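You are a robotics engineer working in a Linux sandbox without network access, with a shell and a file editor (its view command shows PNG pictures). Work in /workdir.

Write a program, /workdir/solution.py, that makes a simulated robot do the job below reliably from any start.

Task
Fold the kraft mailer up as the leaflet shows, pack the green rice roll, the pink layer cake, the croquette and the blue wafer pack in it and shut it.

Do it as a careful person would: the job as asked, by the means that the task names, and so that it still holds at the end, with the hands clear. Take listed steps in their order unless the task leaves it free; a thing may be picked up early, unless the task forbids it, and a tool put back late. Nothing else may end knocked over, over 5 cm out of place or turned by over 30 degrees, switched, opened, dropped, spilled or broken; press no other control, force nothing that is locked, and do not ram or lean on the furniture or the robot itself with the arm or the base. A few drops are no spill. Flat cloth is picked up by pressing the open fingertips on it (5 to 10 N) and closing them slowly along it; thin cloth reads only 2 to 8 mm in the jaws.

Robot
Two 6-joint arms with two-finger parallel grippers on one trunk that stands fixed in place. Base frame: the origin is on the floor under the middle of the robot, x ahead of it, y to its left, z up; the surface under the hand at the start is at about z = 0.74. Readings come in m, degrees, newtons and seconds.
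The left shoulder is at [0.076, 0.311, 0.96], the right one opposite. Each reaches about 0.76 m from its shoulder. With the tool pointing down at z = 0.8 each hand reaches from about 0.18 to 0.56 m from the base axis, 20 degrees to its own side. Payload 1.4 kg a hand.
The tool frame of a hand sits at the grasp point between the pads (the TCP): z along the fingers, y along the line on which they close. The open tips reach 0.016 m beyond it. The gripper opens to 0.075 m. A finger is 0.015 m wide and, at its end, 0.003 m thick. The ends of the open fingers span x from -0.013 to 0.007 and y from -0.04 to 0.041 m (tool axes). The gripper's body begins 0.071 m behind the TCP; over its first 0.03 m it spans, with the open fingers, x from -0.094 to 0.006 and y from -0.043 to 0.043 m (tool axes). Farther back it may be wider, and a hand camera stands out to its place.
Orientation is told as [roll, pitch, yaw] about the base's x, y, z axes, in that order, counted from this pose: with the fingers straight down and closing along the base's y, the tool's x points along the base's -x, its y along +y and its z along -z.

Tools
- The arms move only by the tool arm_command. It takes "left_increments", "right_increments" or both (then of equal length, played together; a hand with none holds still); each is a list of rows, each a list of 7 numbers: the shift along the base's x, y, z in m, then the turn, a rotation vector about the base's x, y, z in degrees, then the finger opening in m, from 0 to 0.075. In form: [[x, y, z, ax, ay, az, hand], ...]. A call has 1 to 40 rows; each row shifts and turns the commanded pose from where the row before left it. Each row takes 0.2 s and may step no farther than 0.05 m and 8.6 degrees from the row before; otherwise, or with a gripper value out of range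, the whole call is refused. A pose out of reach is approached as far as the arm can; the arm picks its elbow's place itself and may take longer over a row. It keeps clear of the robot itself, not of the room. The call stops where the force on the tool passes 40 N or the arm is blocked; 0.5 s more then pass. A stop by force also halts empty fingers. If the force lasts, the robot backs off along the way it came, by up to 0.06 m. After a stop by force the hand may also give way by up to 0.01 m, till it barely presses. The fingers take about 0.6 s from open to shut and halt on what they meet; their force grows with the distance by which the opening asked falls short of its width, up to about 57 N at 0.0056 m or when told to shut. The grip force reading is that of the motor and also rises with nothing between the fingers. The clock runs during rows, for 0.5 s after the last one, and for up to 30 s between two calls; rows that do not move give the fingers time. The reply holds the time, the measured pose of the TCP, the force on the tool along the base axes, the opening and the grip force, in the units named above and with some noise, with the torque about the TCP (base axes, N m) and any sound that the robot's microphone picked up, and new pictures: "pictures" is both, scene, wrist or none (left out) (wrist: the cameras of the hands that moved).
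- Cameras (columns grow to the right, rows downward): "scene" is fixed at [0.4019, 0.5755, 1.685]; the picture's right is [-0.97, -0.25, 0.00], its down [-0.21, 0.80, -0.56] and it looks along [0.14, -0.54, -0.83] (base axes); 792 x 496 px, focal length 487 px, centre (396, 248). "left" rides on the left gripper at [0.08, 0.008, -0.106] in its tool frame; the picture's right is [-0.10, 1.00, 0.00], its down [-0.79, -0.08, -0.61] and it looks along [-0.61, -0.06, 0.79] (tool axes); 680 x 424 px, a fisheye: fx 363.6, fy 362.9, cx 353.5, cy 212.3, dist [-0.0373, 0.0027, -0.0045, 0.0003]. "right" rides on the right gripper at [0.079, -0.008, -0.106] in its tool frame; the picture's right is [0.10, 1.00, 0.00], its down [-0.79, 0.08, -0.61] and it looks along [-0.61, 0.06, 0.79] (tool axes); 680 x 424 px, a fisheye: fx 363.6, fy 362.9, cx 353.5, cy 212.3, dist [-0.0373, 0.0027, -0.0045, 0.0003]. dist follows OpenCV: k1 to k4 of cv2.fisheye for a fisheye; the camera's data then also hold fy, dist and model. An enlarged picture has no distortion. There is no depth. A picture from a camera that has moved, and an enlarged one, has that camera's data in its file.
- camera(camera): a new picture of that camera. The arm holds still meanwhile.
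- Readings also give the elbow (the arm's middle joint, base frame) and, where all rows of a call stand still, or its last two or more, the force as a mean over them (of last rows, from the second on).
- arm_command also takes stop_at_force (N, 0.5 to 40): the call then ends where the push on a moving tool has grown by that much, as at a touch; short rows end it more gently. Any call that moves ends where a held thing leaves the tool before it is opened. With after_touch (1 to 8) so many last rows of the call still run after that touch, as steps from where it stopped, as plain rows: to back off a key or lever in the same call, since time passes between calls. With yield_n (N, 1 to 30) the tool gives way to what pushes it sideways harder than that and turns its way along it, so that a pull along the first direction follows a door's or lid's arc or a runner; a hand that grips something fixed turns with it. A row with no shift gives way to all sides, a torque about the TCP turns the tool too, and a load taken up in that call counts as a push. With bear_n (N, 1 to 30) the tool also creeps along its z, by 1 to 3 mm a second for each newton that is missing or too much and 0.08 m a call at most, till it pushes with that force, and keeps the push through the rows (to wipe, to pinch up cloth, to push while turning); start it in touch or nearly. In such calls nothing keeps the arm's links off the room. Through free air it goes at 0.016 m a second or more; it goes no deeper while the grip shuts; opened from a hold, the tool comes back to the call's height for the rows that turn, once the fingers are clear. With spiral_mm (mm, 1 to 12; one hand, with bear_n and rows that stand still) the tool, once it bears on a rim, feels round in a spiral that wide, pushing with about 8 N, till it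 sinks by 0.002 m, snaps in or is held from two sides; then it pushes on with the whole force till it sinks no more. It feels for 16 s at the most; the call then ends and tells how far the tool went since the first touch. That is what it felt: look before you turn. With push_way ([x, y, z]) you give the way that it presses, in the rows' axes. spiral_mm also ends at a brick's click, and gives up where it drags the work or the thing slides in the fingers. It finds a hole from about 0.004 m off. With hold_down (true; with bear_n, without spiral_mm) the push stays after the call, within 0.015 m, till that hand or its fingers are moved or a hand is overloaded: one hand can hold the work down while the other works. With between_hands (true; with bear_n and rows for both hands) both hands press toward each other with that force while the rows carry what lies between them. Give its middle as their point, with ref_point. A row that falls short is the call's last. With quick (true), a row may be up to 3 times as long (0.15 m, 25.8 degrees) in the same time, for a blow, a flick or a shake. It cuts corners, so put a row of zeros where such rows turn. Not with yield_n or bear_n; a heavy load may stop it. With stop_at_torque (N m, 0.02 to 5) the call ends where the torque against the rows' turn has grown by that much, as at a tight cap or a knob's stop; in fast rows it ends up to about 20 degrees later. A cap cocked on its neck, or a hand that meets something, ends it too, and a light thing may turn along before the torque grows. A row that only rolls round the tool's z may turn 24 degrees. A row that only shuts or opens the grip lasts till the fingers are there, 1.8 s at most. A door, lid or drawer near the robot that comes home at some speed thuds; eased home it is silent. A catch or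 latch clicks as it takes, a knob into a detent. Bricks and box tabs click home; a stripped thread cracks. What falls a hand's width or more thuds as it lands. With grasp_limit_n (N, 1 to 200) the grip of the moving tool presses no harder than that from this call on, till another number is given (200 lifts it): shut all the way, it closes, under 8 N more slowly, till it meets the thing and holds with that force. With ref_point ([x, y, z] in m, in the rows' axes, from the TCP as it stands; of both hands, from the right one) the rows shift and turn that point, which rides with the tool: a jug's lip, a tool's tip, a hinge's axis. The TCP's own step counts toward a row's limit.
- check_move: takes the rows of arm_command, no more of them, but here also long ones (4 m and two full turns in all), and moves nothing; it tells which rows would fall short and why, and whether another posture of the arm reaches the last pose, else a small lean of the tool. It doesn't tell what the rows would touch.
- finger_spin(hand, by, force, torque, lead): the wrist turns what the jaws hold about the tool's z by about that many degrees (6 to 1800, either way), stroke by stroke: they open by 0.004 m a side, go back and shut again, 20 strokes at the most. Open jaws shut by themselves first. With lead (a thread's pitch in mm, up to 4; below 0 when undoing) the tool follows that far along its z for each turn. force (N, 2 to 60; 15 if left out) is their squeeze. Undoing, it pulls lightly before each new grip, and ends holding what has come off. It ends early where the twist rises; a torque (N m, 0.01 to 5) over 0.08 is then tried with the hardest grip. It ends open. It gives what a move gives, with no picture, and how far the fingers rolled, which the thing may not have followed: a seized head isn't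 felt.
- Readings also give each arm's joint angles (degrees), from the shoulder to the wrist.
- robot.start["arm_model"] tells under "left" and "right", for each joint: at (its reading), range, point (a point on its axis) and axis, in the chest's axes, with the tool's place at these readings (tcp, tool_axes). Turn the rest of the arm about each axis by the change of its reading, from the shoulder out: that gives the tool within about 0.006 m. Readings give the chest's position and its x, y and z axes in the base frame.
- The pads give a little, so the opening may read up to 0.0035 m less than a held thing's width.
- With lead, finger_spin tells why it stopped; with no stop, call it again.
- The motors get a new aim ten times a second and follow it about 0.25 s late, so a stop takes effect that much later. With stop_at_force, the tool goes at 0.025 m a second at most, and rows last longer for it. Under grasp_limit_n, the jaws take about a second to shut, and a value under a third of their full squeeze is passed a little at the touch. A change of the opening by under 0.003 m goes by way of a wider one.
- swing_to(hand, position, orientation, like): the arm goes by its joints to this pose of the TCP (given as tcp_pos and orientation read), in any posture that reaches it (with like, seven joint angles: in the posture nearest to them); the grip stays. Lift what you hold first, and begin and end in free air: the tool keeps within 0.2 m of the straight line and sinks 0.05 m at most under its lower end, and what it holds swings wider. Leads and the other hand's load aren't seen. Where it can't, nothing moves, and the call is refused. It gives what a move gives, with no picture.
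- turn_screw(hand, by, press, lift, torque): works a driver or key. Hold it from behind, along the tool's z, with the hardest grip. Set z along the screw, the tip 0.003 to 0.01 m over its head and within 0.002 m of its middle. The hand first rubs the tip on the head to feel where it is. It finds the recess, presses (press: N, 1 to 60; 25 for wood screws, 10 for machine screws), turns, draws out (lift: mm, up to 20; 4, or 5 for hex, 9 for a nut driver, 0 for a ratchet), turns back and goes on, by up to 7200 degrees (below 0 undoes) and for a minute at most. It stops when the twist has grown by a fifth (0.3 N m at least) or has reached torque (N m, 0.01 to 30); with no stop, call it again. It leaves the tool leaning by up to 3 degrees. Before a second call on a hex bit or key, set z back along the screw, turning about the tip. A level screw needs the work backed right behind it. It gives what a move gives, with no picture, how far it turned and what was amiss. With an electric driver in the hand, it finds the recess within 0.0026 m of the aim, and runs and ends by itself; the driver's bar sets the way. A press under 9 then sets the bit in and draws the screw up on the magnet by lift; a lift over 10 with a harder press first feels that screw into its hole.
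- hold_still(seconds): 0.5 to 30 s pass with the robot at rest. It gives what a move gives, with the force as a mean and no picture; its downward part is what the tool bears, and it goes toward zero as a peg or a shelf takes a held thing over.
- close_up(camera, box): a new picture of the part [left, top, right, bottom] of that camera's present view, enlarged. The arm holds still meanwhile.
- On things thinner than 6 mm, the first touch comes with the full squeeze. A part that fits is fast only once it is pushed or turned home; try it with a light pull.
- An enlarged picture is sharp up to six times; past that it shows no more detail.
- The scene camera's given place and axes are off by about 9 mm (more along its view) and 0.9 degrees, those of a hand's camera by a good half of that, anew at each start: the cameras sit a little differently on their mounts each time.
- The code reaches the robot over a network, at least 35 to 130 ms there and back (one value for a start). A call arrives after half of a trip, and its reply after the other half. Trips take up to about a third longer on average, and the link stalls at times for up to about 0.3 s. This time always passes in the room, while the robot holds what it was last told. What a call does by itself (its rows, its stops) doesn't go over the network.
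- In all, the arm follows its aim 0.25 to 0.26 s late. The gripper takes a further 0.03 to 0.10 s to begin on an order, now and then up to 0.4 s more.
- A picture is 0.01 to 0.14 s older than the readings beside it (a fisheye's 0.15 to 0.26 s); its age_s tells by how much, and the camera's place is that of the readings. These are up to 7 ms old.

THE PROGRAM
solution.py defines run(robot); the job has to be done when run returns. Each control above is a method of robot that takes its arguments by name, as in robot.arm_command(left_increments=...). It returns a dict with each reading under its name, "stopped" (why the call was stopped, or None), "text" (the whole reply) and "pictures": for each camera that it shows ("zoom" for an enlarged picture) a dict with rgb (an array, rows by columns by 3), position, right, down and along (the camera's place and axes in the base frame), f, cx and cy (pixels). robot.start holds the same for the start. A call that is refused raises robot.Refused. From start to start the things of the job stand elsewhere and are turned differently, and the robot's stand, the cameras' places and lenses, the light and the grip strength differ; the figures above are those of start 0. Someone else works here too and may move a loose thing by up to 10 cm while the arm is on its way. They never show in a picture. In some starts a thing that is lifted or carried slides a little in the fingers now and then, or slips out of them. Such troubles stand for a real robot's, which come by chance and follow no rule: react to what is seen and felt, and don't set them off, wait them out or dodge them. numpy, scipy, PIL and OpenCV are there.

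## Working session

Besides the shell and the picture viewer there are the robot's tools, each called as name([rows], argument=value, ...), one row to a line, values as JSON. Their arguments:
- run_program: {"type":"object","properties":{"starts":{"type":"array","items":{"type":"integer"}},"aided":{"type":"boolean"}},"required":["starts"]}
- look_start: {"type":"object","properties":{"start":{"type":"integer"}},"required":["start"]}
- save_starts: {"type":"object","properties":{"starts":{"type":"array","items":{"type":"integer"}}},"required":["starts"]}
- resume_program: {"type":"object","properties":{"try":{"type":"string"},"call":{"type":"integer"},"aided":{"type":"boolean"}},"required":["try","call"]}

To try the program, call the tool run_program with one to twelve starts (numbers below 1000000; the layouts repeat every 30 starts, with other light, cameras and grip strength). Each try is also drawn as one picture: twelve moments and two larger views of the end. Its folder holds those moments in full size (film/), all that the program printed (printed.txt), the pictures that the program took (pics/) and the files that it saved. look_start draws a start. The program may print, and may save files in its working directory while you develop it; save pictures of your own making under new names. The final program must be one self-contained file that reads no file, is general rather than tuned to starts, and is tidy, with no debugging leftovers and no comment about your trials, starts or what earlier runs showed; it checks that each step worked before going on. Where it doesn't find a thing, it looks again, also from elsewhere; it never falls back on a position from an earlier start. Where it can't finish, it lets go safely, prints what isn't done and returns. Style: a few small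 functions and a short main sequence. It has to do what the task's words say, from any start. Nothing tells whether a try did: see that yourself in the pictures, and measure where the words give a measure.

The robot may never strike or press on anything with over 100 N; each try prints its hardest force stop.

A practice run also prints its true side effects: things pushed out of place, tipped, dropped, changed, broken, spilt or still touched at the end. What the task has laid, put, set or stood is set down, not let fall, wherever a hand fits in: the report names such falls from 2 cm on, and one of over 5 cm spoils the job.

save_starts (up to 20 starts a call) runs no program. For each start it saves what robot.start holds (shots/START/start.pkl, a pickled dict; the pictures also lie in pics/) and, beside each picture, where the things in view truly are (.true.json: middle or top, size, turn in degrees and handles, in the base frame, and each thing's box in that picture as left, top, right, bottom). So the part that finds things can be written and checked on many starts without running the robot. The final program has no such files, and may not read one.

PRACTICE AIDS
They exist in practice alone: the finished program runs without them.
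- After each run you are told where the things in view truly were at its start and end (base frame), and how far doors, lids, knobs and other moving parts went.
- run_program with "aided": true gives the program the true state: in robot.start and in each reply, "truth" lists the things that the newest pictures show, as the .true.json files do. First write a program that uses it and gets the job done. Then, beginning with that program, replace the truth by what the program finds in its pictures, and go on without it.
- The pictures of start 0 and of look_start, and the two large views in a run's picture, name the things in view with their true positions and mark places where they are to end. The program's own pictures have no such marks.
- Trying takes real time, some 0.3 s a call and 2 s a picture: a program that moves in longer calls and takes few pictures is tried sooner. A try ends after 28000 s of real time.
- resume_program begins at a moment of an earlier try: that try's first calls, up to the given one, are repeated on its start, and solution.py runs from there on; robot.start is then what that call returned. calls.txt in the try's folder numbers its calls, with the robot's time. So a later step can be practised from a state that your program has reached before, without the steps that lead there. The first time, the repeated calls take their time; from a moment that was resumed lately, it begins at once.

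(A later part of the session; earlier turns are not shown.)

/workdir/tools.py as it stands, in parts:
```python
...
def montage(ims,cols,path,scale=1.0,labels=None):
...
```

View /workdir/tmp/c2.png

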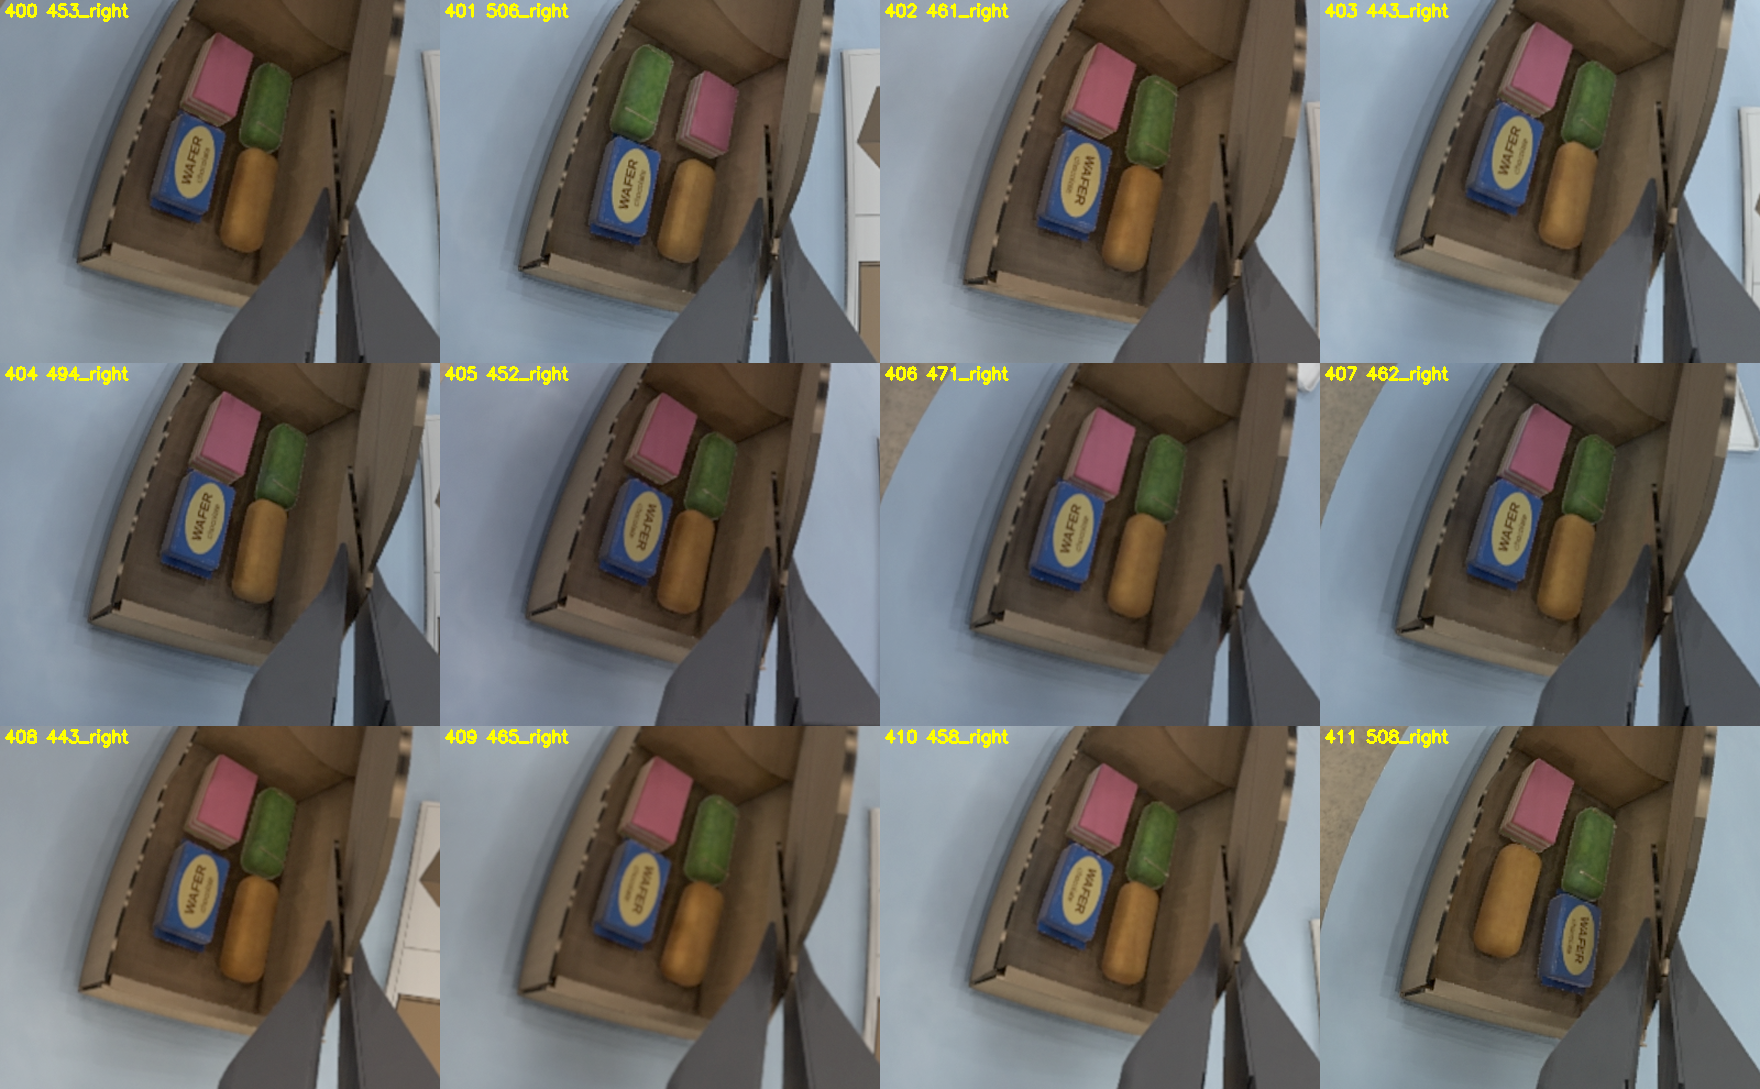

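```bash
cd /workdir; python - <<'E'
import sys,glob,os
from tools import *
ims=[];names=[]
for st,a,b in ((401,278,320),(411,354,428),(407,100,128)):
    fs=[f for f in sorted(glob.glob(f'runs/140_start{st}/pics/*.png')) if a<=int(os.path.basename(f)[:3])<=b and ('scene' not in f)]
    print(st,[os.path.basename(f)[:-4] for f in fs])
    for f in fs[:15]:
        ims.append(np.array(Image.open(f).convert('RGB'))); names.append(f'{st} '+os.path.basename(f)[:-4])
montage(ims,5,'tmp/v.png',0.55,names)
E
sed -n '/^def pack_one/,/^def clear_lanes/p' src/i_pack.py
```

```text
401 ['278_left', '279_right', '282_left', '285_left', '288_left', '298_left', '301_left', '304_left', '311_left', '312_right', '316_left']
411 ['355_right', '359_right', '365_right', '369_right', '372_right', '379_left', '380_right', '384_right', '395_right', '400_right', '404_right', '408_right', '416_right', '420_right', '424_right', '427_right']
407 ['107_left', '108_right', '112_left', '122_left', '123_right']
def pack_one(rig, snack, tries):
    """Make one try at packing a snack. Returns whether it is then seen to lie in the box."""
    sight = search(rig, snack)
    for _ in range(3 * (tries > 0)):
        if too_far(rig, snack, sight, 0.008 * tries):
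            sight = coax(rig, snack, sight)
    if not in_box(rig, sight) and pick(rig, snack, sight, (0.03, 0.03, 0.013)[tries % 3]):
        place(rig, snack)
        picture = rig.picture(snack.hand)
        rig.belief.loosen(5, 3)
        rig.belief.update([picture])
        sight = snack.find(rig.belief, picture, TABLE + 0.012)
        log('packed', snack.name, sight and (rig.belief.card().local(sight[0]), round(sight[1]), round(sight[2], 2)))  #D
    rig.move({snack.hand: [(np.maximum(rig.hands[snack.hand].aim[0], [0, -1, 0.86]), None, None)]})
    rig.park(snack.hand)
    return in_box(rig, sight)


def pack(rig):
    """Pack the snacks in turn; one that is far off or will not come waits until the others are in."""
    centre_box(rig)
    for tries in range(6):
        for snack in SNACKS:
            if snack.name not in rig.packed and pack_one(rig, snack, tries):
                rig.packed.add(snack.name)
    for snack in SNACKS:
        if snack.name not in rig.packed:
            raise Failed(f'the {snack.name} could not be packed')


def overhang(rig, name, viewer):
    """How far the outermost snack on a hand's side reaches towards its wall, and its top, as the other hand sees it."""
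    card, own = rig.belief.card(), -SIDE[viewer]
    rig.travel({viewer: (card.at(own * 110, 0, 120), tool_axes(slanted(card, viewer, 10, 5), card.way(own, 0)), 0.075)})
    picture = rig.picture(viewer)
    rig.belief.loosen(3, 2)
    rig.belief.update([picture])
    rig.park(viewer)
    card, ends = rig.belief.card(), []
    for snack in SNACKS:
        sight = snack.find(rig.belief, picture, TABLE + 0.012)
        if snack.hand == name and in_box(rig, sight) and sight[2] > 0.6:
            along = -SIDE[name] * card.local(sight[0] + snack.shape @ spin(UP, sight[1]).T)[:, 0]
            ends.append((along.max(), *card.local(sight[0])[:2], 1000 * snack.size[2] + 1))
    log('lanes', name, np.array(ends).round().tolist())  #D
    return max(ends, default=(0, 0, 0, 0))


def clear_lanes(rig):
```

View /workdir/tmp/v.png

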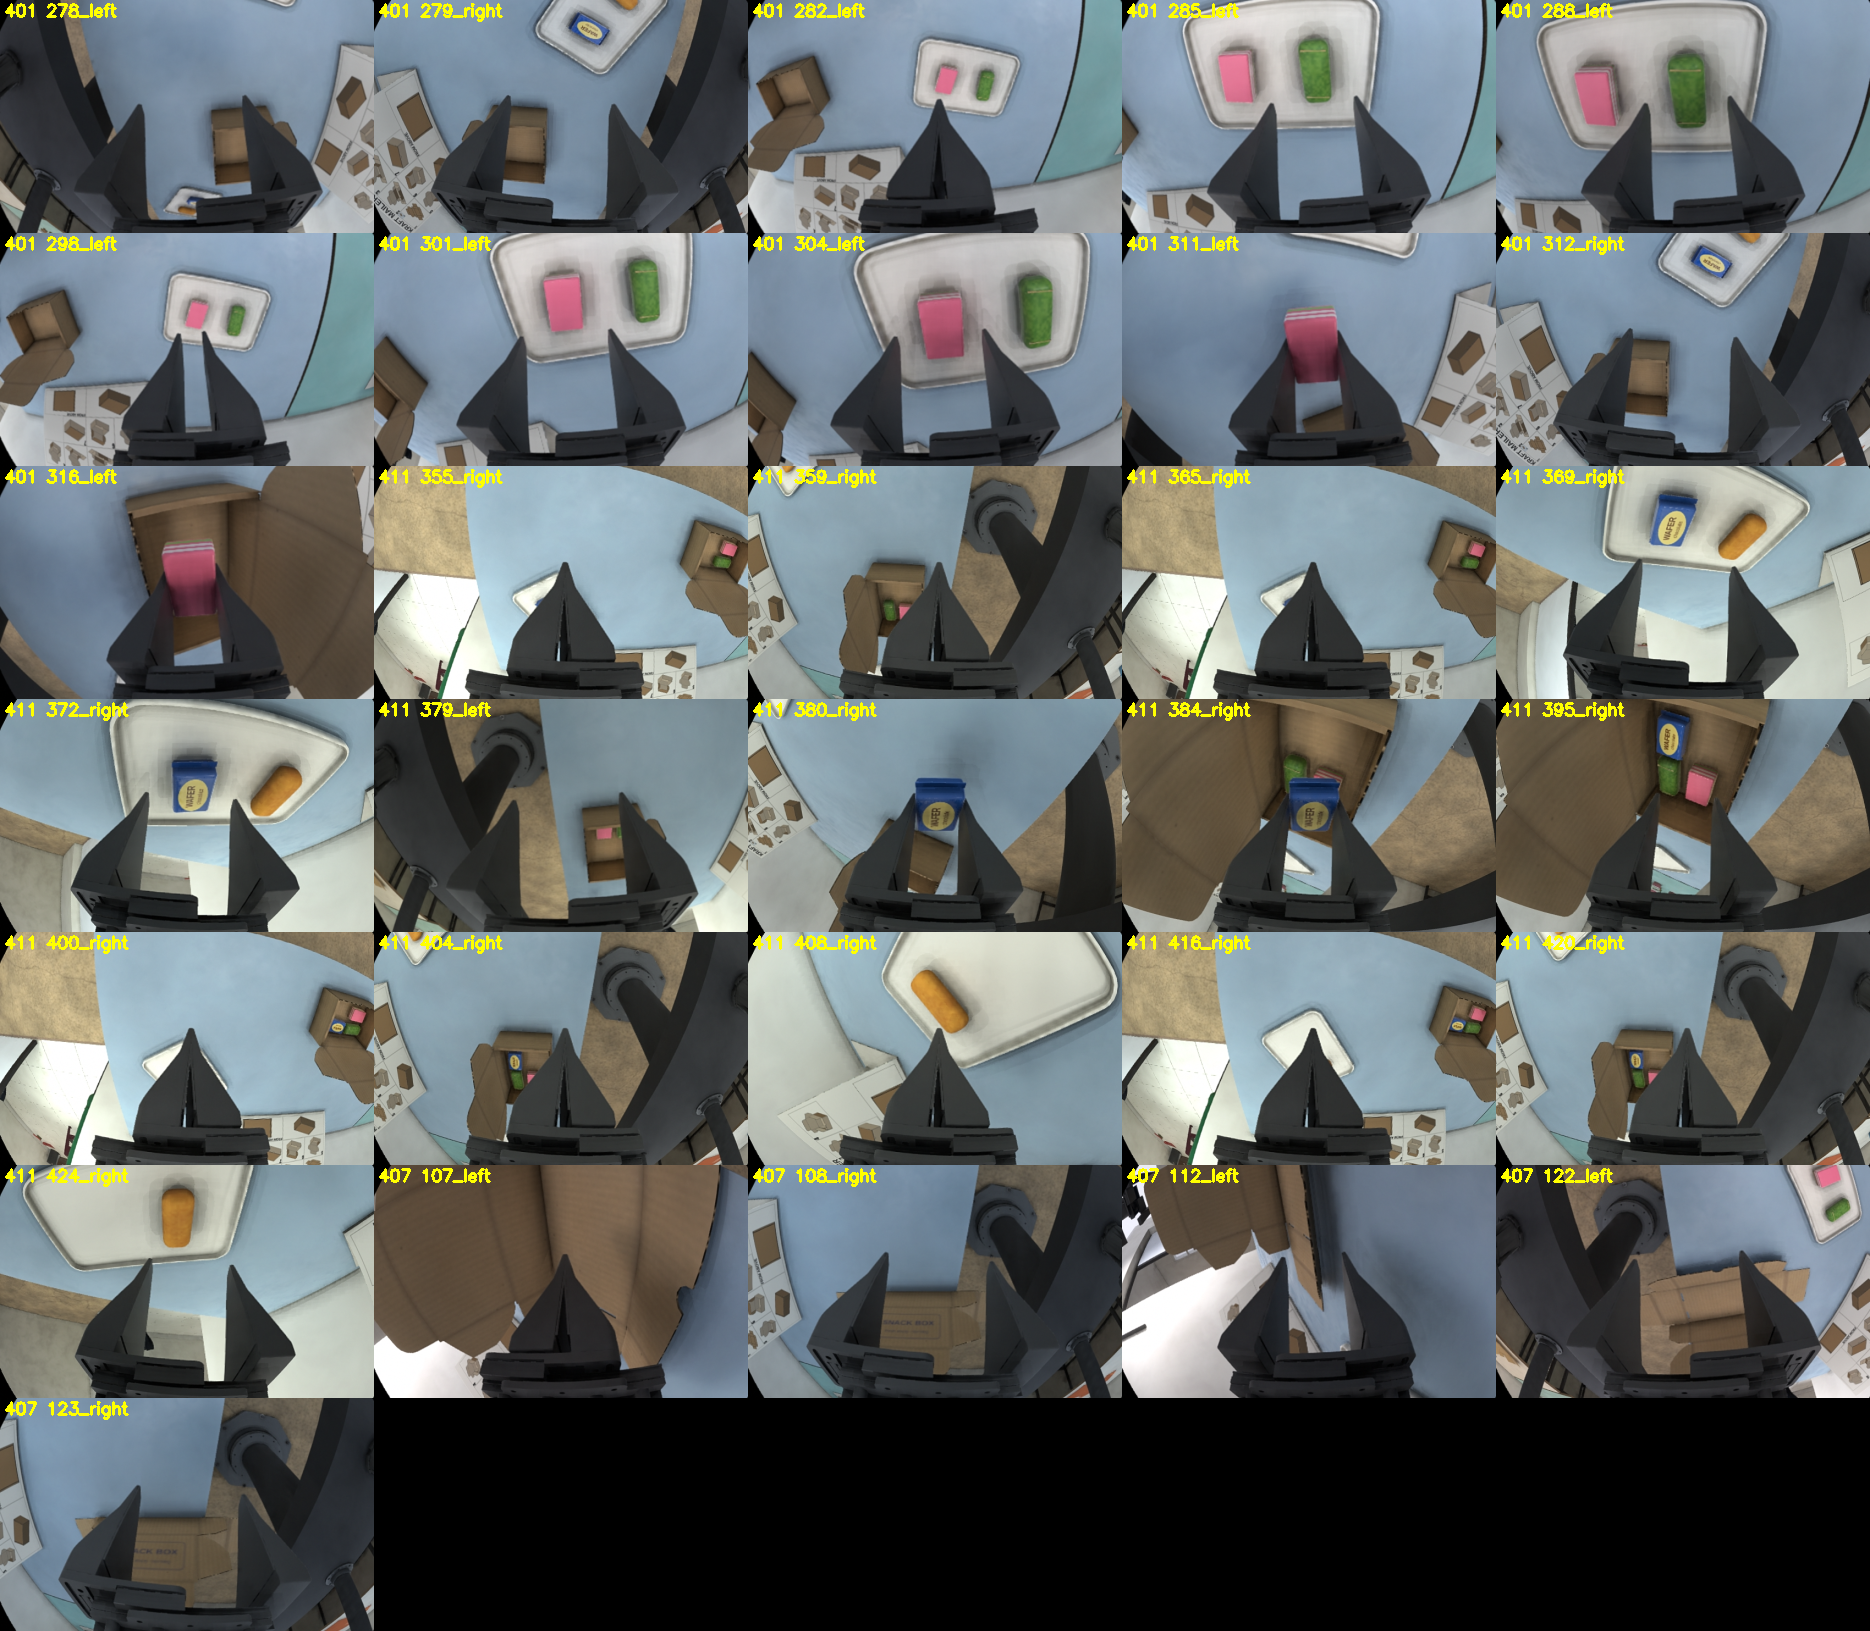

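run_program(starts=[412,413,414,415,416,417,418,419,420,421,422,423], aided=false)

```text
start 412: the program ran to its end; ended at 242 s after 137 calls; force stops 0; side effects: none; picture: runs/141_start412/film.png
truly, at the start (base frame, m): kraft mailer middle [0.468, 0.099, 0.741], turned -78.0 degrees; green rice roll middle [0.594, 0.393, 0.754], turned -104.0 degrees; kraft mailer inside top [0.472, 0.1, 0.742], turned -78.0 degrees; pink layer cake middle [0.67, 0.368, 0.754], turned -113.0 degrees; croquette middle [0.533, -0.3, 0.754], turned 156.0 degrees; blue wafer pack middle [0.504, -0.375, 0.753], turned 165.0 degrees; snack tray middle [0.519, -0.337, 0.745], turned 159.0 degrees; kraft mailer left inner wall middle [0.43, 0.285, 0.741], turned to 0.0 degrees (shut 90.0, open 0.0); kraft mailer left wall top middle [0.437, 0.253, 0.741], turned to 0.0 degrees (shut 90.0, open 0.0); kraft mailer left front ear middle [0.359, 0.195, 0.741], turned to -0.0 degrees (shut 90.0, open 0.0); kraft mailer left outer wall middle [0.444, 0.22, 0.741], turned to -0.0 degrees (shut 90.0, open 0.0); kraft mailer left back ear middle [0.531, 0.23, 0.741], turned to 0.0 degrees (shut 90.0, open 0.0)
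truly, at the end (base frame, m): kraft mailer middle [0.376, -0.163, 0.741], turned -16.0 degrees; green rice roll middle [0.594, 0.393, 0.754], turned -104.0 degrees; kraft mailer inside top [0.377, -0.159, 0.742], turned -16.0 degrees; pink layer cake middle [0.67, 0.368, 0.754], turned -113.0 degrees; croquette middle [0.55, -0.341, 0.754], turned 158.0 degrees; blue wafer pack middle [0.524, -0.416, 0.753], turned 167.0 degrees; kraft mailer back wall middle [0.4, -0.078, 0.741], turned to -0.0 degrees (shut 90.0, open 0.0); kraft mailer left back ear middle [0.289, -0.047, 0.741], turned to 0.7 degrees (shut 90.0, open 0.0); kraft mailer lid middle [0.425, 0.007, 0.741], turned to 0.0 degrees (shut 90.0, open 0.0); kraft mailer left lid wing middle [0.322, 0.038, 0.741], turned to 0.6 degrees (shut 90.0, open 0.0); kraft mailer left outer wall middle [0.258, -0.129, 0.741], turned to -0.6 degrees (shut 90.0, open 0.0); kraft mailer left wall top middle [0.226, -0.12, 0.74], turned to -0.1 degrees (shut 90.0, open 0.0); kraft mailer right back ear middle [0.511, -0.111, 0.741], turned to 0.4 degrees (shut 90.0, open 0.0); kraft mailer right lid wing middle [0.528, -0.022, 0.741], turned to 0.8 degrees (shut 90.0, open 0.0); kraft mailer left inner wall middle [0.194, -0.111, 0.74], turned to -0.1 degrees (shut 90.0, open 0.0); kraft mailer tuck flap middle [0.448, 0.088, 0.741], turned to 0.3 degrees (shut 90.0, open 0.0)
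truly, parts that move: kraft mailer left inner wall turns from 90 (shut) to 0 (open) degrees: 0 at the start, -0.1 to 0 on the way, -0.1 at the end; kraft mailer left wall top turns from 90 (shut) to 0 (open) degrees: 0 at the start, -0.1 to 0 on the way, -0.1 at the end; kraft mailer left front ear turns from 90 (shut) to 0 (open) degrees: -0 at the start, -0 to -0 on the way, -0 at the end; kraft mailer left outer wall turns from 90 (shut) to 0 (open) degrees: -0 at the start, -0.6 to 0.1 on the way, -0.6 at the end; kraft mailer left back ear turns from 90 (shut) to 0 (open) degrees: 0 at the start, -0.1 to 0.7 on the way, 0.7 at the end; kraft mailer front wall turns from 90 (shut) to 0 (open) degrees: 0 at the start, 0 to 0.2 on the way, 0.2 at the end; kraft mailer right inner wall turns from 90 (shut) to 0 (open) degrees: 0 at the start, 0 to 0 on the way, 0 at the end; kraft mailer back wall turns from 90 (shut) to 0 (open) degrees: -0 at the start, -0 to 0.1 on the way, -0 at the end
Stopped: a hand could not get to where it is needed. Not done: lay out, crease front, raise back, turn round, raise front, first ears, second ears, first side, second side, centre box, pack, clear lanes, return trays, right wing, left wing, tuck in, shut lid

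start 413: the program ran to its end; ended at 878 s after 557 calls; force stops 0; side effects: none; picture: runs/141_start413/film.png
truly, at the start (base frame, m): kraft mailer middle [0.456, -0.045, 0.741], turned -70.0 degrees; green rice roll middle [0.478, 0.355, 0.754], turned 150.0 degrees; kraft mailer inside top [0.459, -0.044, 0.742], turned -70.0 degrees; pink layer cake middle [0.434, 0.289, 0.754], turned 141.0 degrees; croquette middle [0.673, -0.494, 0.754], turned -72.0 degrees; blue wafer pack middle [0.748, -0.465, 0.753], turned -63.0 degrees; kraft mailer left front ear middle [0.335, 0.034, 0.741], turned to -0.0 degrees (shut 90.0, open 0.0); kraft mailer left wall top middle [0.403, 0.102, 0.741], turned to 0.0 degrees (shut 90.0, open 0.0); kraft mailer left inner wall middle [0.392, 0.133, 0.741], turned to 0.0 degrees (shut 90.0, open 0.0); kraft mailer left outer wall middle [0.414, 0.071, 0.741], turned to -0.0 degrees (shut 90.0, open 0.0); kraft mailer front wall middle [0.372, -0.075, 0.741], turned to 0.0 degrees (shut 90.0, open 0.0); kraft mailer left back ear middle [0.499, 0.093, 0.741], turned to 0.0 degrees (shut 90.0, open 0.0); kraft mailer right front ear middle [0.412, -0.183, 0.741], turned to -0.0 degrees (shut 90.0, open 0.0); kraft mailer back wall middle [0.54, -0.015, 0.741], turned to -0.0 degrees (shut 90.0, open 0.0); kraft mailer right outer wall middle [0.497, -0.161, 0.741], turned to -0.0 degrees (shut 90.0, open 0.0); snack tray middle [0.456, 0.322, 0.745], turned 146.0 degrees
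truly, at the end (base frame, m): kraft mailer right wall top middle [0.402, -0.089, 0.803], turned to 89.4 degrees (shut 90.0, open 0.0); kraft mailer left wall top middle [0.437, 0.087, 0.803], turned to 90.2 degrees (shut 90.0, open 0.0); snack tray middle [0.459, 0.322, 0.745], turned 150.0 degrees; kraft mailer right outer wall middle [0.401, -0.091, 0.772], turned to 89.6 degrees (shut 90.0, open 0.0); kraft mailer right inner wall middle [0.402, -0.086, 0.773], turned to 89.9 degrees (shut 90.0, open 0.0); kraft mailer right lid wing middle [0.404, -0.078, 0.778], turned to 103.2 degrees (shut 90.0, open 0.0); kraft mailer left outer wall middle [0.438, 0.089, 0.772], turned to 89.6 degrees (shut 90.0, open 0.0); kraft mailer left inner wall middle [0.437, 0.084, 0.773], turned to 89.1 degrees (shut 90.0, open 0.0); kraft mailer lid middle [0.42, -0.001, 0.801], turned to 91.4 degrees (shut 90.0, open 0.0); kraft mailer front wall middle [0.362, 0.01, 0.772], turned to 88.3 degrees (shut 90.0, open 0.0); kraft mailer tuck flap middle [0.364, 0.01, 0.771], turned to 88.2 degrees (shut 90.0, open 0.0)
truly, parts that move: kraft mailer left front ear turns from 90 (shut) to 0 (open) degrees: -0 at the start, -79.2 to 168.4 on the way, 89.5 at the end; kraft mailer left wall top turns from 90 (shut) to 0 (open) degrees: 0 at the start, 0 to 99.3 on the way, 90.2 at the end; kraft mailer left inner wall turns from 90 (shut) to 0 (open) degrees: 0 at the start, 0 to 107.4 on the way, 89.1 at the end; kraft mailer left outer wall turns from 90 (shut) to 0 (open) degrees: -0 at the start, -0 to 90.5 on the way, 89.6 at the end; kraft mailer front wall turns from 90 (shut) to 0 (open) degrees: 0 at the start, 0 to 164 on the way, 88.3 at the end; kraft mailer left back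 ear turns from 90 (shut) to 0 (open) degrees: 0 at the start, -9.3 to 172 on the way, 89.6 at the end; kraft mailer right front ear turns from 90 (shut) to 0 (open) degrees: -0 at the start, -75.5 to 169 on the way, 89.5 at the end; kraft mailer back wall turns from 90 (shut) to 0 (open) degrees: -0 at the start, -1 to 142.6 on the way, 90.7 at the end
The mailer is folded, packed and shut.

start 414: the program ran to its end; ended at 681 s after 445 calls; force stops 0; side effects: none; picture: runs/141_start414/film.png
truly, at the start (base frame, m): kraft mailer middle [0.45, 0.015, 0.741], turned 172.0 degrees; green rice roll middle [0.46, 0.329, 0.754], turned 14.0 degrees; kraft mailer inside top [0.449, 0.011, 0.742], turned 172.0 degrees; pink layer cake middle [0.446, 0.407, 0.754], turned 5.0 degrees; croquette middle [0.478, -0.501, 0.754], turned 25.0 degrees; blue wafer pack middle [0.44, -0.431, 0.753], turned 34.0 degrees; kraft mailer right front ear middle [0.347, 0.117, 0.741], turned to -0.0 degrees (shut 90.0, open 0.0); kraft mailer right outer wall middle [0.328, 0.031, 0.741], turned to -0.0 degrees (shut 90.0, open 0.0); kraft mailer right wall top middle [0.295, 0.035, 0.741], turned to 0.0 degrees (shut 90.0, open 0.0); kraft mailer right inner wall middle [0.263, 0.04, 0.741], turned to 0.0 degrees (shut 90.0, open 0.0); kraft mailer right lid wing middle [0.321, -0.148, 0.741], turned to 0.0 degrees (shut 90.0, open 0.0); kraft mailer front wall middle [0.462, 0.103, 0.741], turned to 0.0 degrees (shut 90.0, open 0.0); kraft mailer right back ear middle [0.324, -0.057, 0.741], turned to 0.0 degrees (shut 90.0, open 0.0); kraft mailer lid middle [0.427, -0.16, 0.741], turned to 0.0 degrees (shut 90.0, open 0.0); kraft mailer tuck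 flap middle [0.416, -0.244, 0.741], turned to -0.0 degrees (shut 90.0, open 0.0); kraft mailer back wall middle [0.438, -0.073, 0.741], turned to -0.0 degrees (shut 90.0, open 0.0)
truly, at the end (base frame, m): kraft mailer right wall top middle [0.411, -0.079, 0.803], turned to 90.1 degrees (shut 90.0, open 0.0); kraft mailer left wall top middle [0.422, 0.1, 0.803], turned to 88.7 degrees (shut 90.0, open 0.0); kraft mailer left front ear middle [0.387, 0.102, 0.773], turned to 89.5 degrees (shut 90.0, open 0.0); kraft mailer right outer wall middle [0.41, -0.081, 0.772], turned to 89.6 degrees (shut 90.0, open 0.0); kraft mailer left outer wall middle [0.423, 0.102, 0.772], turned to 89.6 degrees (shut 90.0, open 0.0); kraft mailer right inner wall middle [0.411, -0.076, 0.773], turned to 89.2 degrees (shut 90.0, open 0.0); kraft mailer right front ear middle [0.375, -0.077, 0.773], turned to 89.5 degrees (shut 90.0, open 0.0); kraft mailer left inner wall middle [0.422, 0.097, 0.773], turned to 90.6 degrees (shut 90.0, open 0.0); kraft mailer right lid wing middle [0.411, -0.067, 0.778], turned to 103.2 degrees (shut 90.0, open 0.0); snack tray middle [0.453, 0.367, 0.745], turned 10.0 degrees; kraft mailer lid middle [0.417, 0.01, 0.801], turned to 91.6 degrees (shut 90.0, open 0.0); kraft mailer front wall middle [0.356, 0.015, 0.771], turned to 84.3 degrees (shut 90.0, open 0.0); kraft mailer tuck flap middle [0.361, 0.014, 0.771], turned to 87.8 degrees (shut 90.0, open 0.0); snack tray middle [0.459, -0.466, 0.745], turned 28.0 degrees
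truly, parts that move: kraft mailer right front ear turns from 90 (shut) to 0 (open) degrees: -0 at the start, -79.9 to 169 on the way, 89.5 at the end; kraft mailer right outer wall turns from 90 (shut) to 0 (open) degrees: -0 at the start, -0.1 to 90.4 on the way, 89.6 at the end; kraft mailer right wall top turns from 90 (shut) to 0 (open) degrees: 0 at the start, 0 to 100.9 on the way, 90.1 at the end; kraft mailer right inner wall turns from 90 (shut) to 0 (open) degrees: 0 at the start, 0 to 107.5 on the way, 89.2 at the end; kraft mailer right lid wing turns from 90 (shut) to 0 (open) degrees: 0 at the start, 0 to 172 on the way, 103.2 at the end; kraft mailer front wall turns from 90 (shut) to 0 (open) degrees: 0 at the start, 0 to 164.5 on the way, 84.3 at the end; kraft mailer right back ear turns from 90 (shut) to 0 (open) degrees: 0 at the start, -6.8 to 172 on the way, 89.5 at the end; kraft mailer lid turns from 90 (shut) to 0 (open) degrees: 0 at the start, -2.7 to 91.6 on the way, 91.6 at the end
The mailer is folded, packed and shut.

start 415: the program ran to its end; ended at 740 s after 468 calls; force stops 0; side effects: none; picture: runs/141_start415/film.png
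truly, at the start (base frame, m): kraft mailer middle [0.343, -0.188, 0.741], turned 104.0 degrees; green rice roll middle [0.517, 0.177, 0.754], turned 75.0 degrees; kraft mailer inside top [0.34, -0.189, 0.742], turned 104.0 degrees; pink layer cake middle [0.442, 0.203, 0.754], turned 66.0 degrees; croquette middle [0.345, -0.514, 0.754], turned -125.0 degrees; blue wafer pack middle [0.413, -0.557, 0.753], turned -116.0 degrees; kraft mailer left back ear middle [0.286, -0.32, 0.741], turned to 0.0 degrees (shut 90.0, open 0.0); kraft mailer left lid wing middle [0.196, -0.334, 0.741], turned to 0.0 degrees (shut 90.0, open 0.0); kraft mailer back wall middle [0.257, -0.209, 0.741], turned to -0.0 degrees (shut 90.0, open 0.0); kraft mailer lid middle [0.172, -0.23, 0.741], turned to -0.0 degrees (shut 90.0, open 0.0); kraft mailer left outer wall middle [0.373, -0.307, 0.741], turned to -0.0 degrees (shut 90.0, open 0.0); kraft mailer left wall top middle [0.381, -0.339, 0.741], turned to -0.0 degrees (shut 90.0, open 0.0); kraft mailer left inner wall middle [0.389, -0.371, 0.741], turned to 0.0 degrees (shut 90.0, open 0.0); snack tray middle [0.48, 0.19, 0.745], turned 71.0 degrees; kraft mailer left front ear middle [0.456, -0.278, 0.741], turned to -0.0 degrees (shut 90.0, open 0.0); kraft mailer right back ear middle [0.231, -0.097, 0.741], turned to 0.0 degrees (shut 90.0, open 0.0)
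truly, at the end (base frame, m): kraft mailer right wall top middle [0.421, -0.144, 0.803], turned to 87.7 degrees (shut 90.0, open 0.0); snack tray middle [0.479, 0.19, 0.745], turned 71.0 degrees; kraft mailer left wall top middle [0.44, 0.034, 0.803], turned to 89.7 degrees (shut 90.0, open 0.0); kraft mailer right outer wall middle [0.421, -0.147, 0.772], turned to 89.6 degrees (shut 90.0, open 0.0); kraft mailer right inner wall middle [0.421, -0.142, 0.773], turned to 91.6 degrees (shut 90.0, open 0.0); kraft mailer right lid wing middle [0.422, -0.133, 0.778], turned to 103.2 degrees (shut 90.0, open 0.0); kraft mailer left outer wall middle [0.44, 0.036, 0.772], turned to 89.6 degrees (shut 90.0, open 0.0); kraft mailer left lid wing middle [0.439, 0.028, 0.778], turned to 89.1 degrees (shut 90.0, open 0.0); kraft mailer left inner wall middle [0.44, 0.031, 0.773], turned to 89.6 degrees (shut 90.0, open 0.0); kraft mailer lid middle [0.431, -0.055, 0.801], turned to 91.5 degrees (shut 90.0, open 0.0); kraft mailer front wall middle [0.37, -0.049, 0.771], turned to 84.2 degrees (shut 90.0, open 0.0); kraft mailer tuck flap middle [0.375, -0.049, 0.771], turned to 87.9 degrees (shut 90.0, open 0.0); snack tray middle [0.378, -0.534, 0.745], turned -122.0 degrees; leaflet middle [0.767, -0.167, 0.873], turned -91.0 degrees
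truly, parts that move: kraft mailer left back ear turns from 90 (shut) to 0 (open) degrees: 0 at the start, -11 to 172 on the way, 89.6 at the end; kraft mailer left lid wing turns from 90 (shut) to 0 (open) degrees: 0 at the start, 0 to 112.7 on the way, 89.1 at the end; kraft mailer back wall turns from 90 (shut) to 0 (open) degrees: -0 at the start, -0 to 143.4 on the way, 90.5 at the end; kraft mailer lid turns from 90 (shut) to 0 (open) degrees: -0 at the start, -8.1 to 91.6 on the way, 91.5 at the end; kraft mailer left outer wall turns from 90 (shut) to 0 (open) degrees: -0 at the start, -0.1 to 90.5 on the way, 89.6 at the end; kraft mailer left wall top turns from 90 (shut) to 0 (open) degrees: -0 at the start, -0 to 100.3 on the way, 89.7 at the end; kraft mailer left inner wall turns from 90 (shut) to 0 (open) degrees: 0 at the start, 0 to 108.1 on the way, 89.6 at the end; kraft mailer left front ear turns from 90 (shut) to 0 (open) degrees: -0 at the start, -80 to 168.7 on the way, 89.5 at the end
The mailer is folded, packed and shut.

start 416: the program ran to its end; ended at 729 s after 508 calls; force stops 0; side effects: none; picture: runs/141_start416/film.png
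truly, at the start (base frame, m): kraft mailer middle [0.52, -0.1, 0.741], turned 28.0 degrees; green rice roll middle [0.566, 0.286, 0.754], turned -3.0 degrees; kraft mailer inside top [0.518, -0.096, 0.742], turned 28.0 degrees; pink layer cake middle [0.576, 0.366, 0.754], turned -11.0 degrees; croquette middle [0.629, -0.435, 0.754], turned 90.0 degrees; blue wafer pack middle [0.549, -0.439, 0.753], turned 99.0 degrees; kraft mailer left inner wall middle [0.353, -0.189, 0.741], turned to 0.0 degrees (shut 90.0, open 0.0); kraft mailer left wall top middle [0.382, -0.173, 0.741], turned to 0.0 degrees (shut 90.0, open 0.0); kraft mailer left outer wall middle [0.411, -0.158, 0.741], turned to -0.0 degrees (shut 90.0, open 0.0); kraft mailer left back ear middle [0.377, -0.077, 0.741], turned to 0.0 degrees (shut 90.0, open 0.0); kraft mailer left front ear middle [0.459, -0.231, 0.741], turned to -0.0 degrees (shut 90.0, open 0.0); kraft mailer left lid wing middle [0.342, 0.007, 0.741], turned to 0.0 degrees (shut 90.0, open 0.0); kraft mailer back wall middle [0.478, -0.021, 0.741], turned to -0.0 degrees (shut 90.0, open 0.0); kraft mailer front wall middle [0.562, -0.178, 0.741], turned to 0.0 degrees (shut 90.0, open 0.0); kraft mailer lid middle [0.437, 0.056, 0.741], turned to 0.0 degrees (shut 90.0, open 0.0); kraft mailer right outer wall middle [0.629, -0.042, 0.741], turned to -0.0 degrees (shut 90.0, open 0.0)
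truly, at the end (base frame, m): kraft mailer right wall top middle [0.434, -0.07, 0.803], turned to 86.6 degrees (shut 90.0, open 0.0); kraft mailer left wall top middle [0.436, 0.109, 0.803], turned to 88.5 degrees (shut 90.0, open 0.0); kraft mailer right outer wall middle [0.434, -0.072, 0.772], turned to 89.6 degrees (shut 90.0, open 0.0); kraft mailer right inner wall middle [0.434, -0.067, 0.773], turned to 92.8 degrees (shut 90.0, open 0.0); kraft mailer right lid wing middle [0.437, -0.059, 0.778], turned to 103.2 degrees (shut 90.0, open 0.0); kraft mailer left outer wall middle [0.436, 0.112, 0.772], turned to 89.6 degrees (shut 90.0, open 0.0); kraft mailer left inner wall middle [0.436, 0.107, 0.773], turned to 90.8 degrees (shut 90.0, open 0.0); snack tray middle [0.571, 0.327, 0.745], turned -7.0 degrees; kraft mailer lid middle [0.438, 0.02, 0.801], turned to 93.9 degrees (shut 90.0, open 0.0); kraft mailer tuck flap middle [0.38, 0.02, 0.771], turned to 85.4 degrees (shut 90.0, open 0.0); kraft mailer front wall middle [0.377, 0.02, 0.772], turned to 88.9 degrees (shut 90.0, open 0.0); snack tray middle [0.593, -0.438, 0.745], turned 93.0 degrees
truly, parts that move: kraft mailer left inner wall turns from 90 (shut) to 0 (open) degrees: 0 at the start, -0.1 to 108.7 on the way, 90.8 at the end; kraft mailer left wall top turns from 90 (shut) to 0 (open) degrees: 0 at the start, -0.1 to 90.8 on the way, 88.5 at the end; kraft mailer left outer wall turns from 90 (shut) to 0 (open) degrees: -0 at the start, -0 to 90.4 on the way, 89.6 at the end; kraft mailer left back ear turns from 90 (shut) to 0 (open) degrees: 0 at the start, -8.1 to 172 on the way, 89.5 at the end; kraft mailer left front ear turns from 90 (shut) to 0 (open) degrees: -0 at the start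, -77.9 to 168.4 on the way, 89.5 at the end; kraft mailer left lid wing turns from 90 (shut) to 0 (open) degrees: 0 at the start, -1.5 to 114.2 on the way, 89.1 at the end; kraft mailer back wall turns from 90 (shut) to 0 (open) degrees: -0 at the start, -1 to 142 on the way, 88.2 at the end; kraft mailer front wall turns from 90 (shut) to 0 (open) degrees: 0 at the start, 0 to 164.2 on the way, 88.9 at the end
The mailer is folded, packed and shut.

start 417: the program ran to its end; ended at 705 s after 467 calls; force stops 0; side effects: none; picture: runs/141_start417/film.png
truly, at the start (base frame, m): kraft mailer middle [0.353, -0.127, 0.741], turned -105.0 degrees; green rice roll middle [0.494, 0.23, 0.754], turned 62.0 degrees; kraft mailer inside top [0.357, -0.128, 0.742], turned -105.0 degrees; pink layer cake middle [0.426, 0.273, 0.754], turned 53.0 degrees; croquette middle [0.434, -0.468, 0.754], turned -102.0 degrees; blue wafer pack middle [0.513, -0.481, 0.753], turned -93.0 degrees; snack tray middle [0.46, 0.251, 0.745], turned 58.0 degrees; kraft mailer right inner wall middle [0.303, -0.309, 0.741], turned to 0.0 degrees (shut 90.0, open 0.0); guava juice bottle middle [0.35, 0.74, 0.794], turned -115.0 degrees; kraft mailer right wall top middle [0.312, -0.278, 0.741], turned to 0.0 degrees (shut 90.0, open 0.0); snack tray middle [0.473, -0.474, 0.745], turned -99.0 degrees; kraft mailer right outer wall middle [0.321, -0.246, 0.741], turned to -0.0 degrees (shut 90.0, open 0.0); kraft mailer right front ear middle [0.238, -0.215, 0.741], turned to -0.0 degrees (shut 90.0, open 0.0); kraft mailer right back ear middle [0.407, -0.261, 0.741], turned to 0.0 degrees (shut 90.0, open 0.0); mango juice bottle middle [0.35, 0.82, 0.794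], turned -90.0 degrees; melon juice bottle middle [0.44, 0.82, 0.794], turned -140.0 degrees
truly, at the end (base frame, m): kraft mailer left wall top middle [0.434, 0.05, 0.803], turned to 87.6 degrees (shut 90.0, open 0.0); kraft mailer right wall top middle [0.416, -0.129, 0.803], turned to 88.2 degrees (shut 90.0, open 0.0); snack tray middle [0.46, 0.251, 0.745], turned 58.0 degrees; kraft mailer left outer wall middle [0.434, 0.052, 0.772], turned to 89.6 degrees (shut 90.0, open 0.0); kraft mailer left lid wing middle [0.435, 0.044, 0.778], turned to 89.1 degrees (shut 90.0, open 0.0); kraft mailer left inner wall middle [0.433, 0.047, 0.773], turned to 91.7 degrees (shut 90.0, open 0.0); kraft mailer right outer wall middle [0.415, -0.131, 0.772], turned to 89.6 degrees (shut 90.0, open 0.0); kraft mailer right inner wall middle [0.416, -0.126, 0.773], turned to 91.2 degrees (shut 90.0, open 0.0); kraft mailer right lid wing middle [0.419, -0.117, 0.778], turned to 103.2 degrees (shut 90.0, open 0.0); kraft mailer right front ear middle [0.382, -0.125, 0.772], turned to 89.5 degrees (shut 90.0, open 0.0); kraft mailer lid middle [0.427, -0.04, 0.801], turned to 93.3 degrees (shut 90.0, open 0.0); snack tray middle [0.474, -0.474, 0.745], turned -99.0 degrees; kraft mailer front wall middle [0.365, -0.033, 0.772], turned to 87.0 degrees (shut 90.0, open 0.0); kraft mailer tuck flap middle [0.37, -0.034, 0.771], turned to 86.0 degrees (shut 90.0, open 0.0); leaflet middle [0.737, -0.027, 0.873], turned -80.0 degrees
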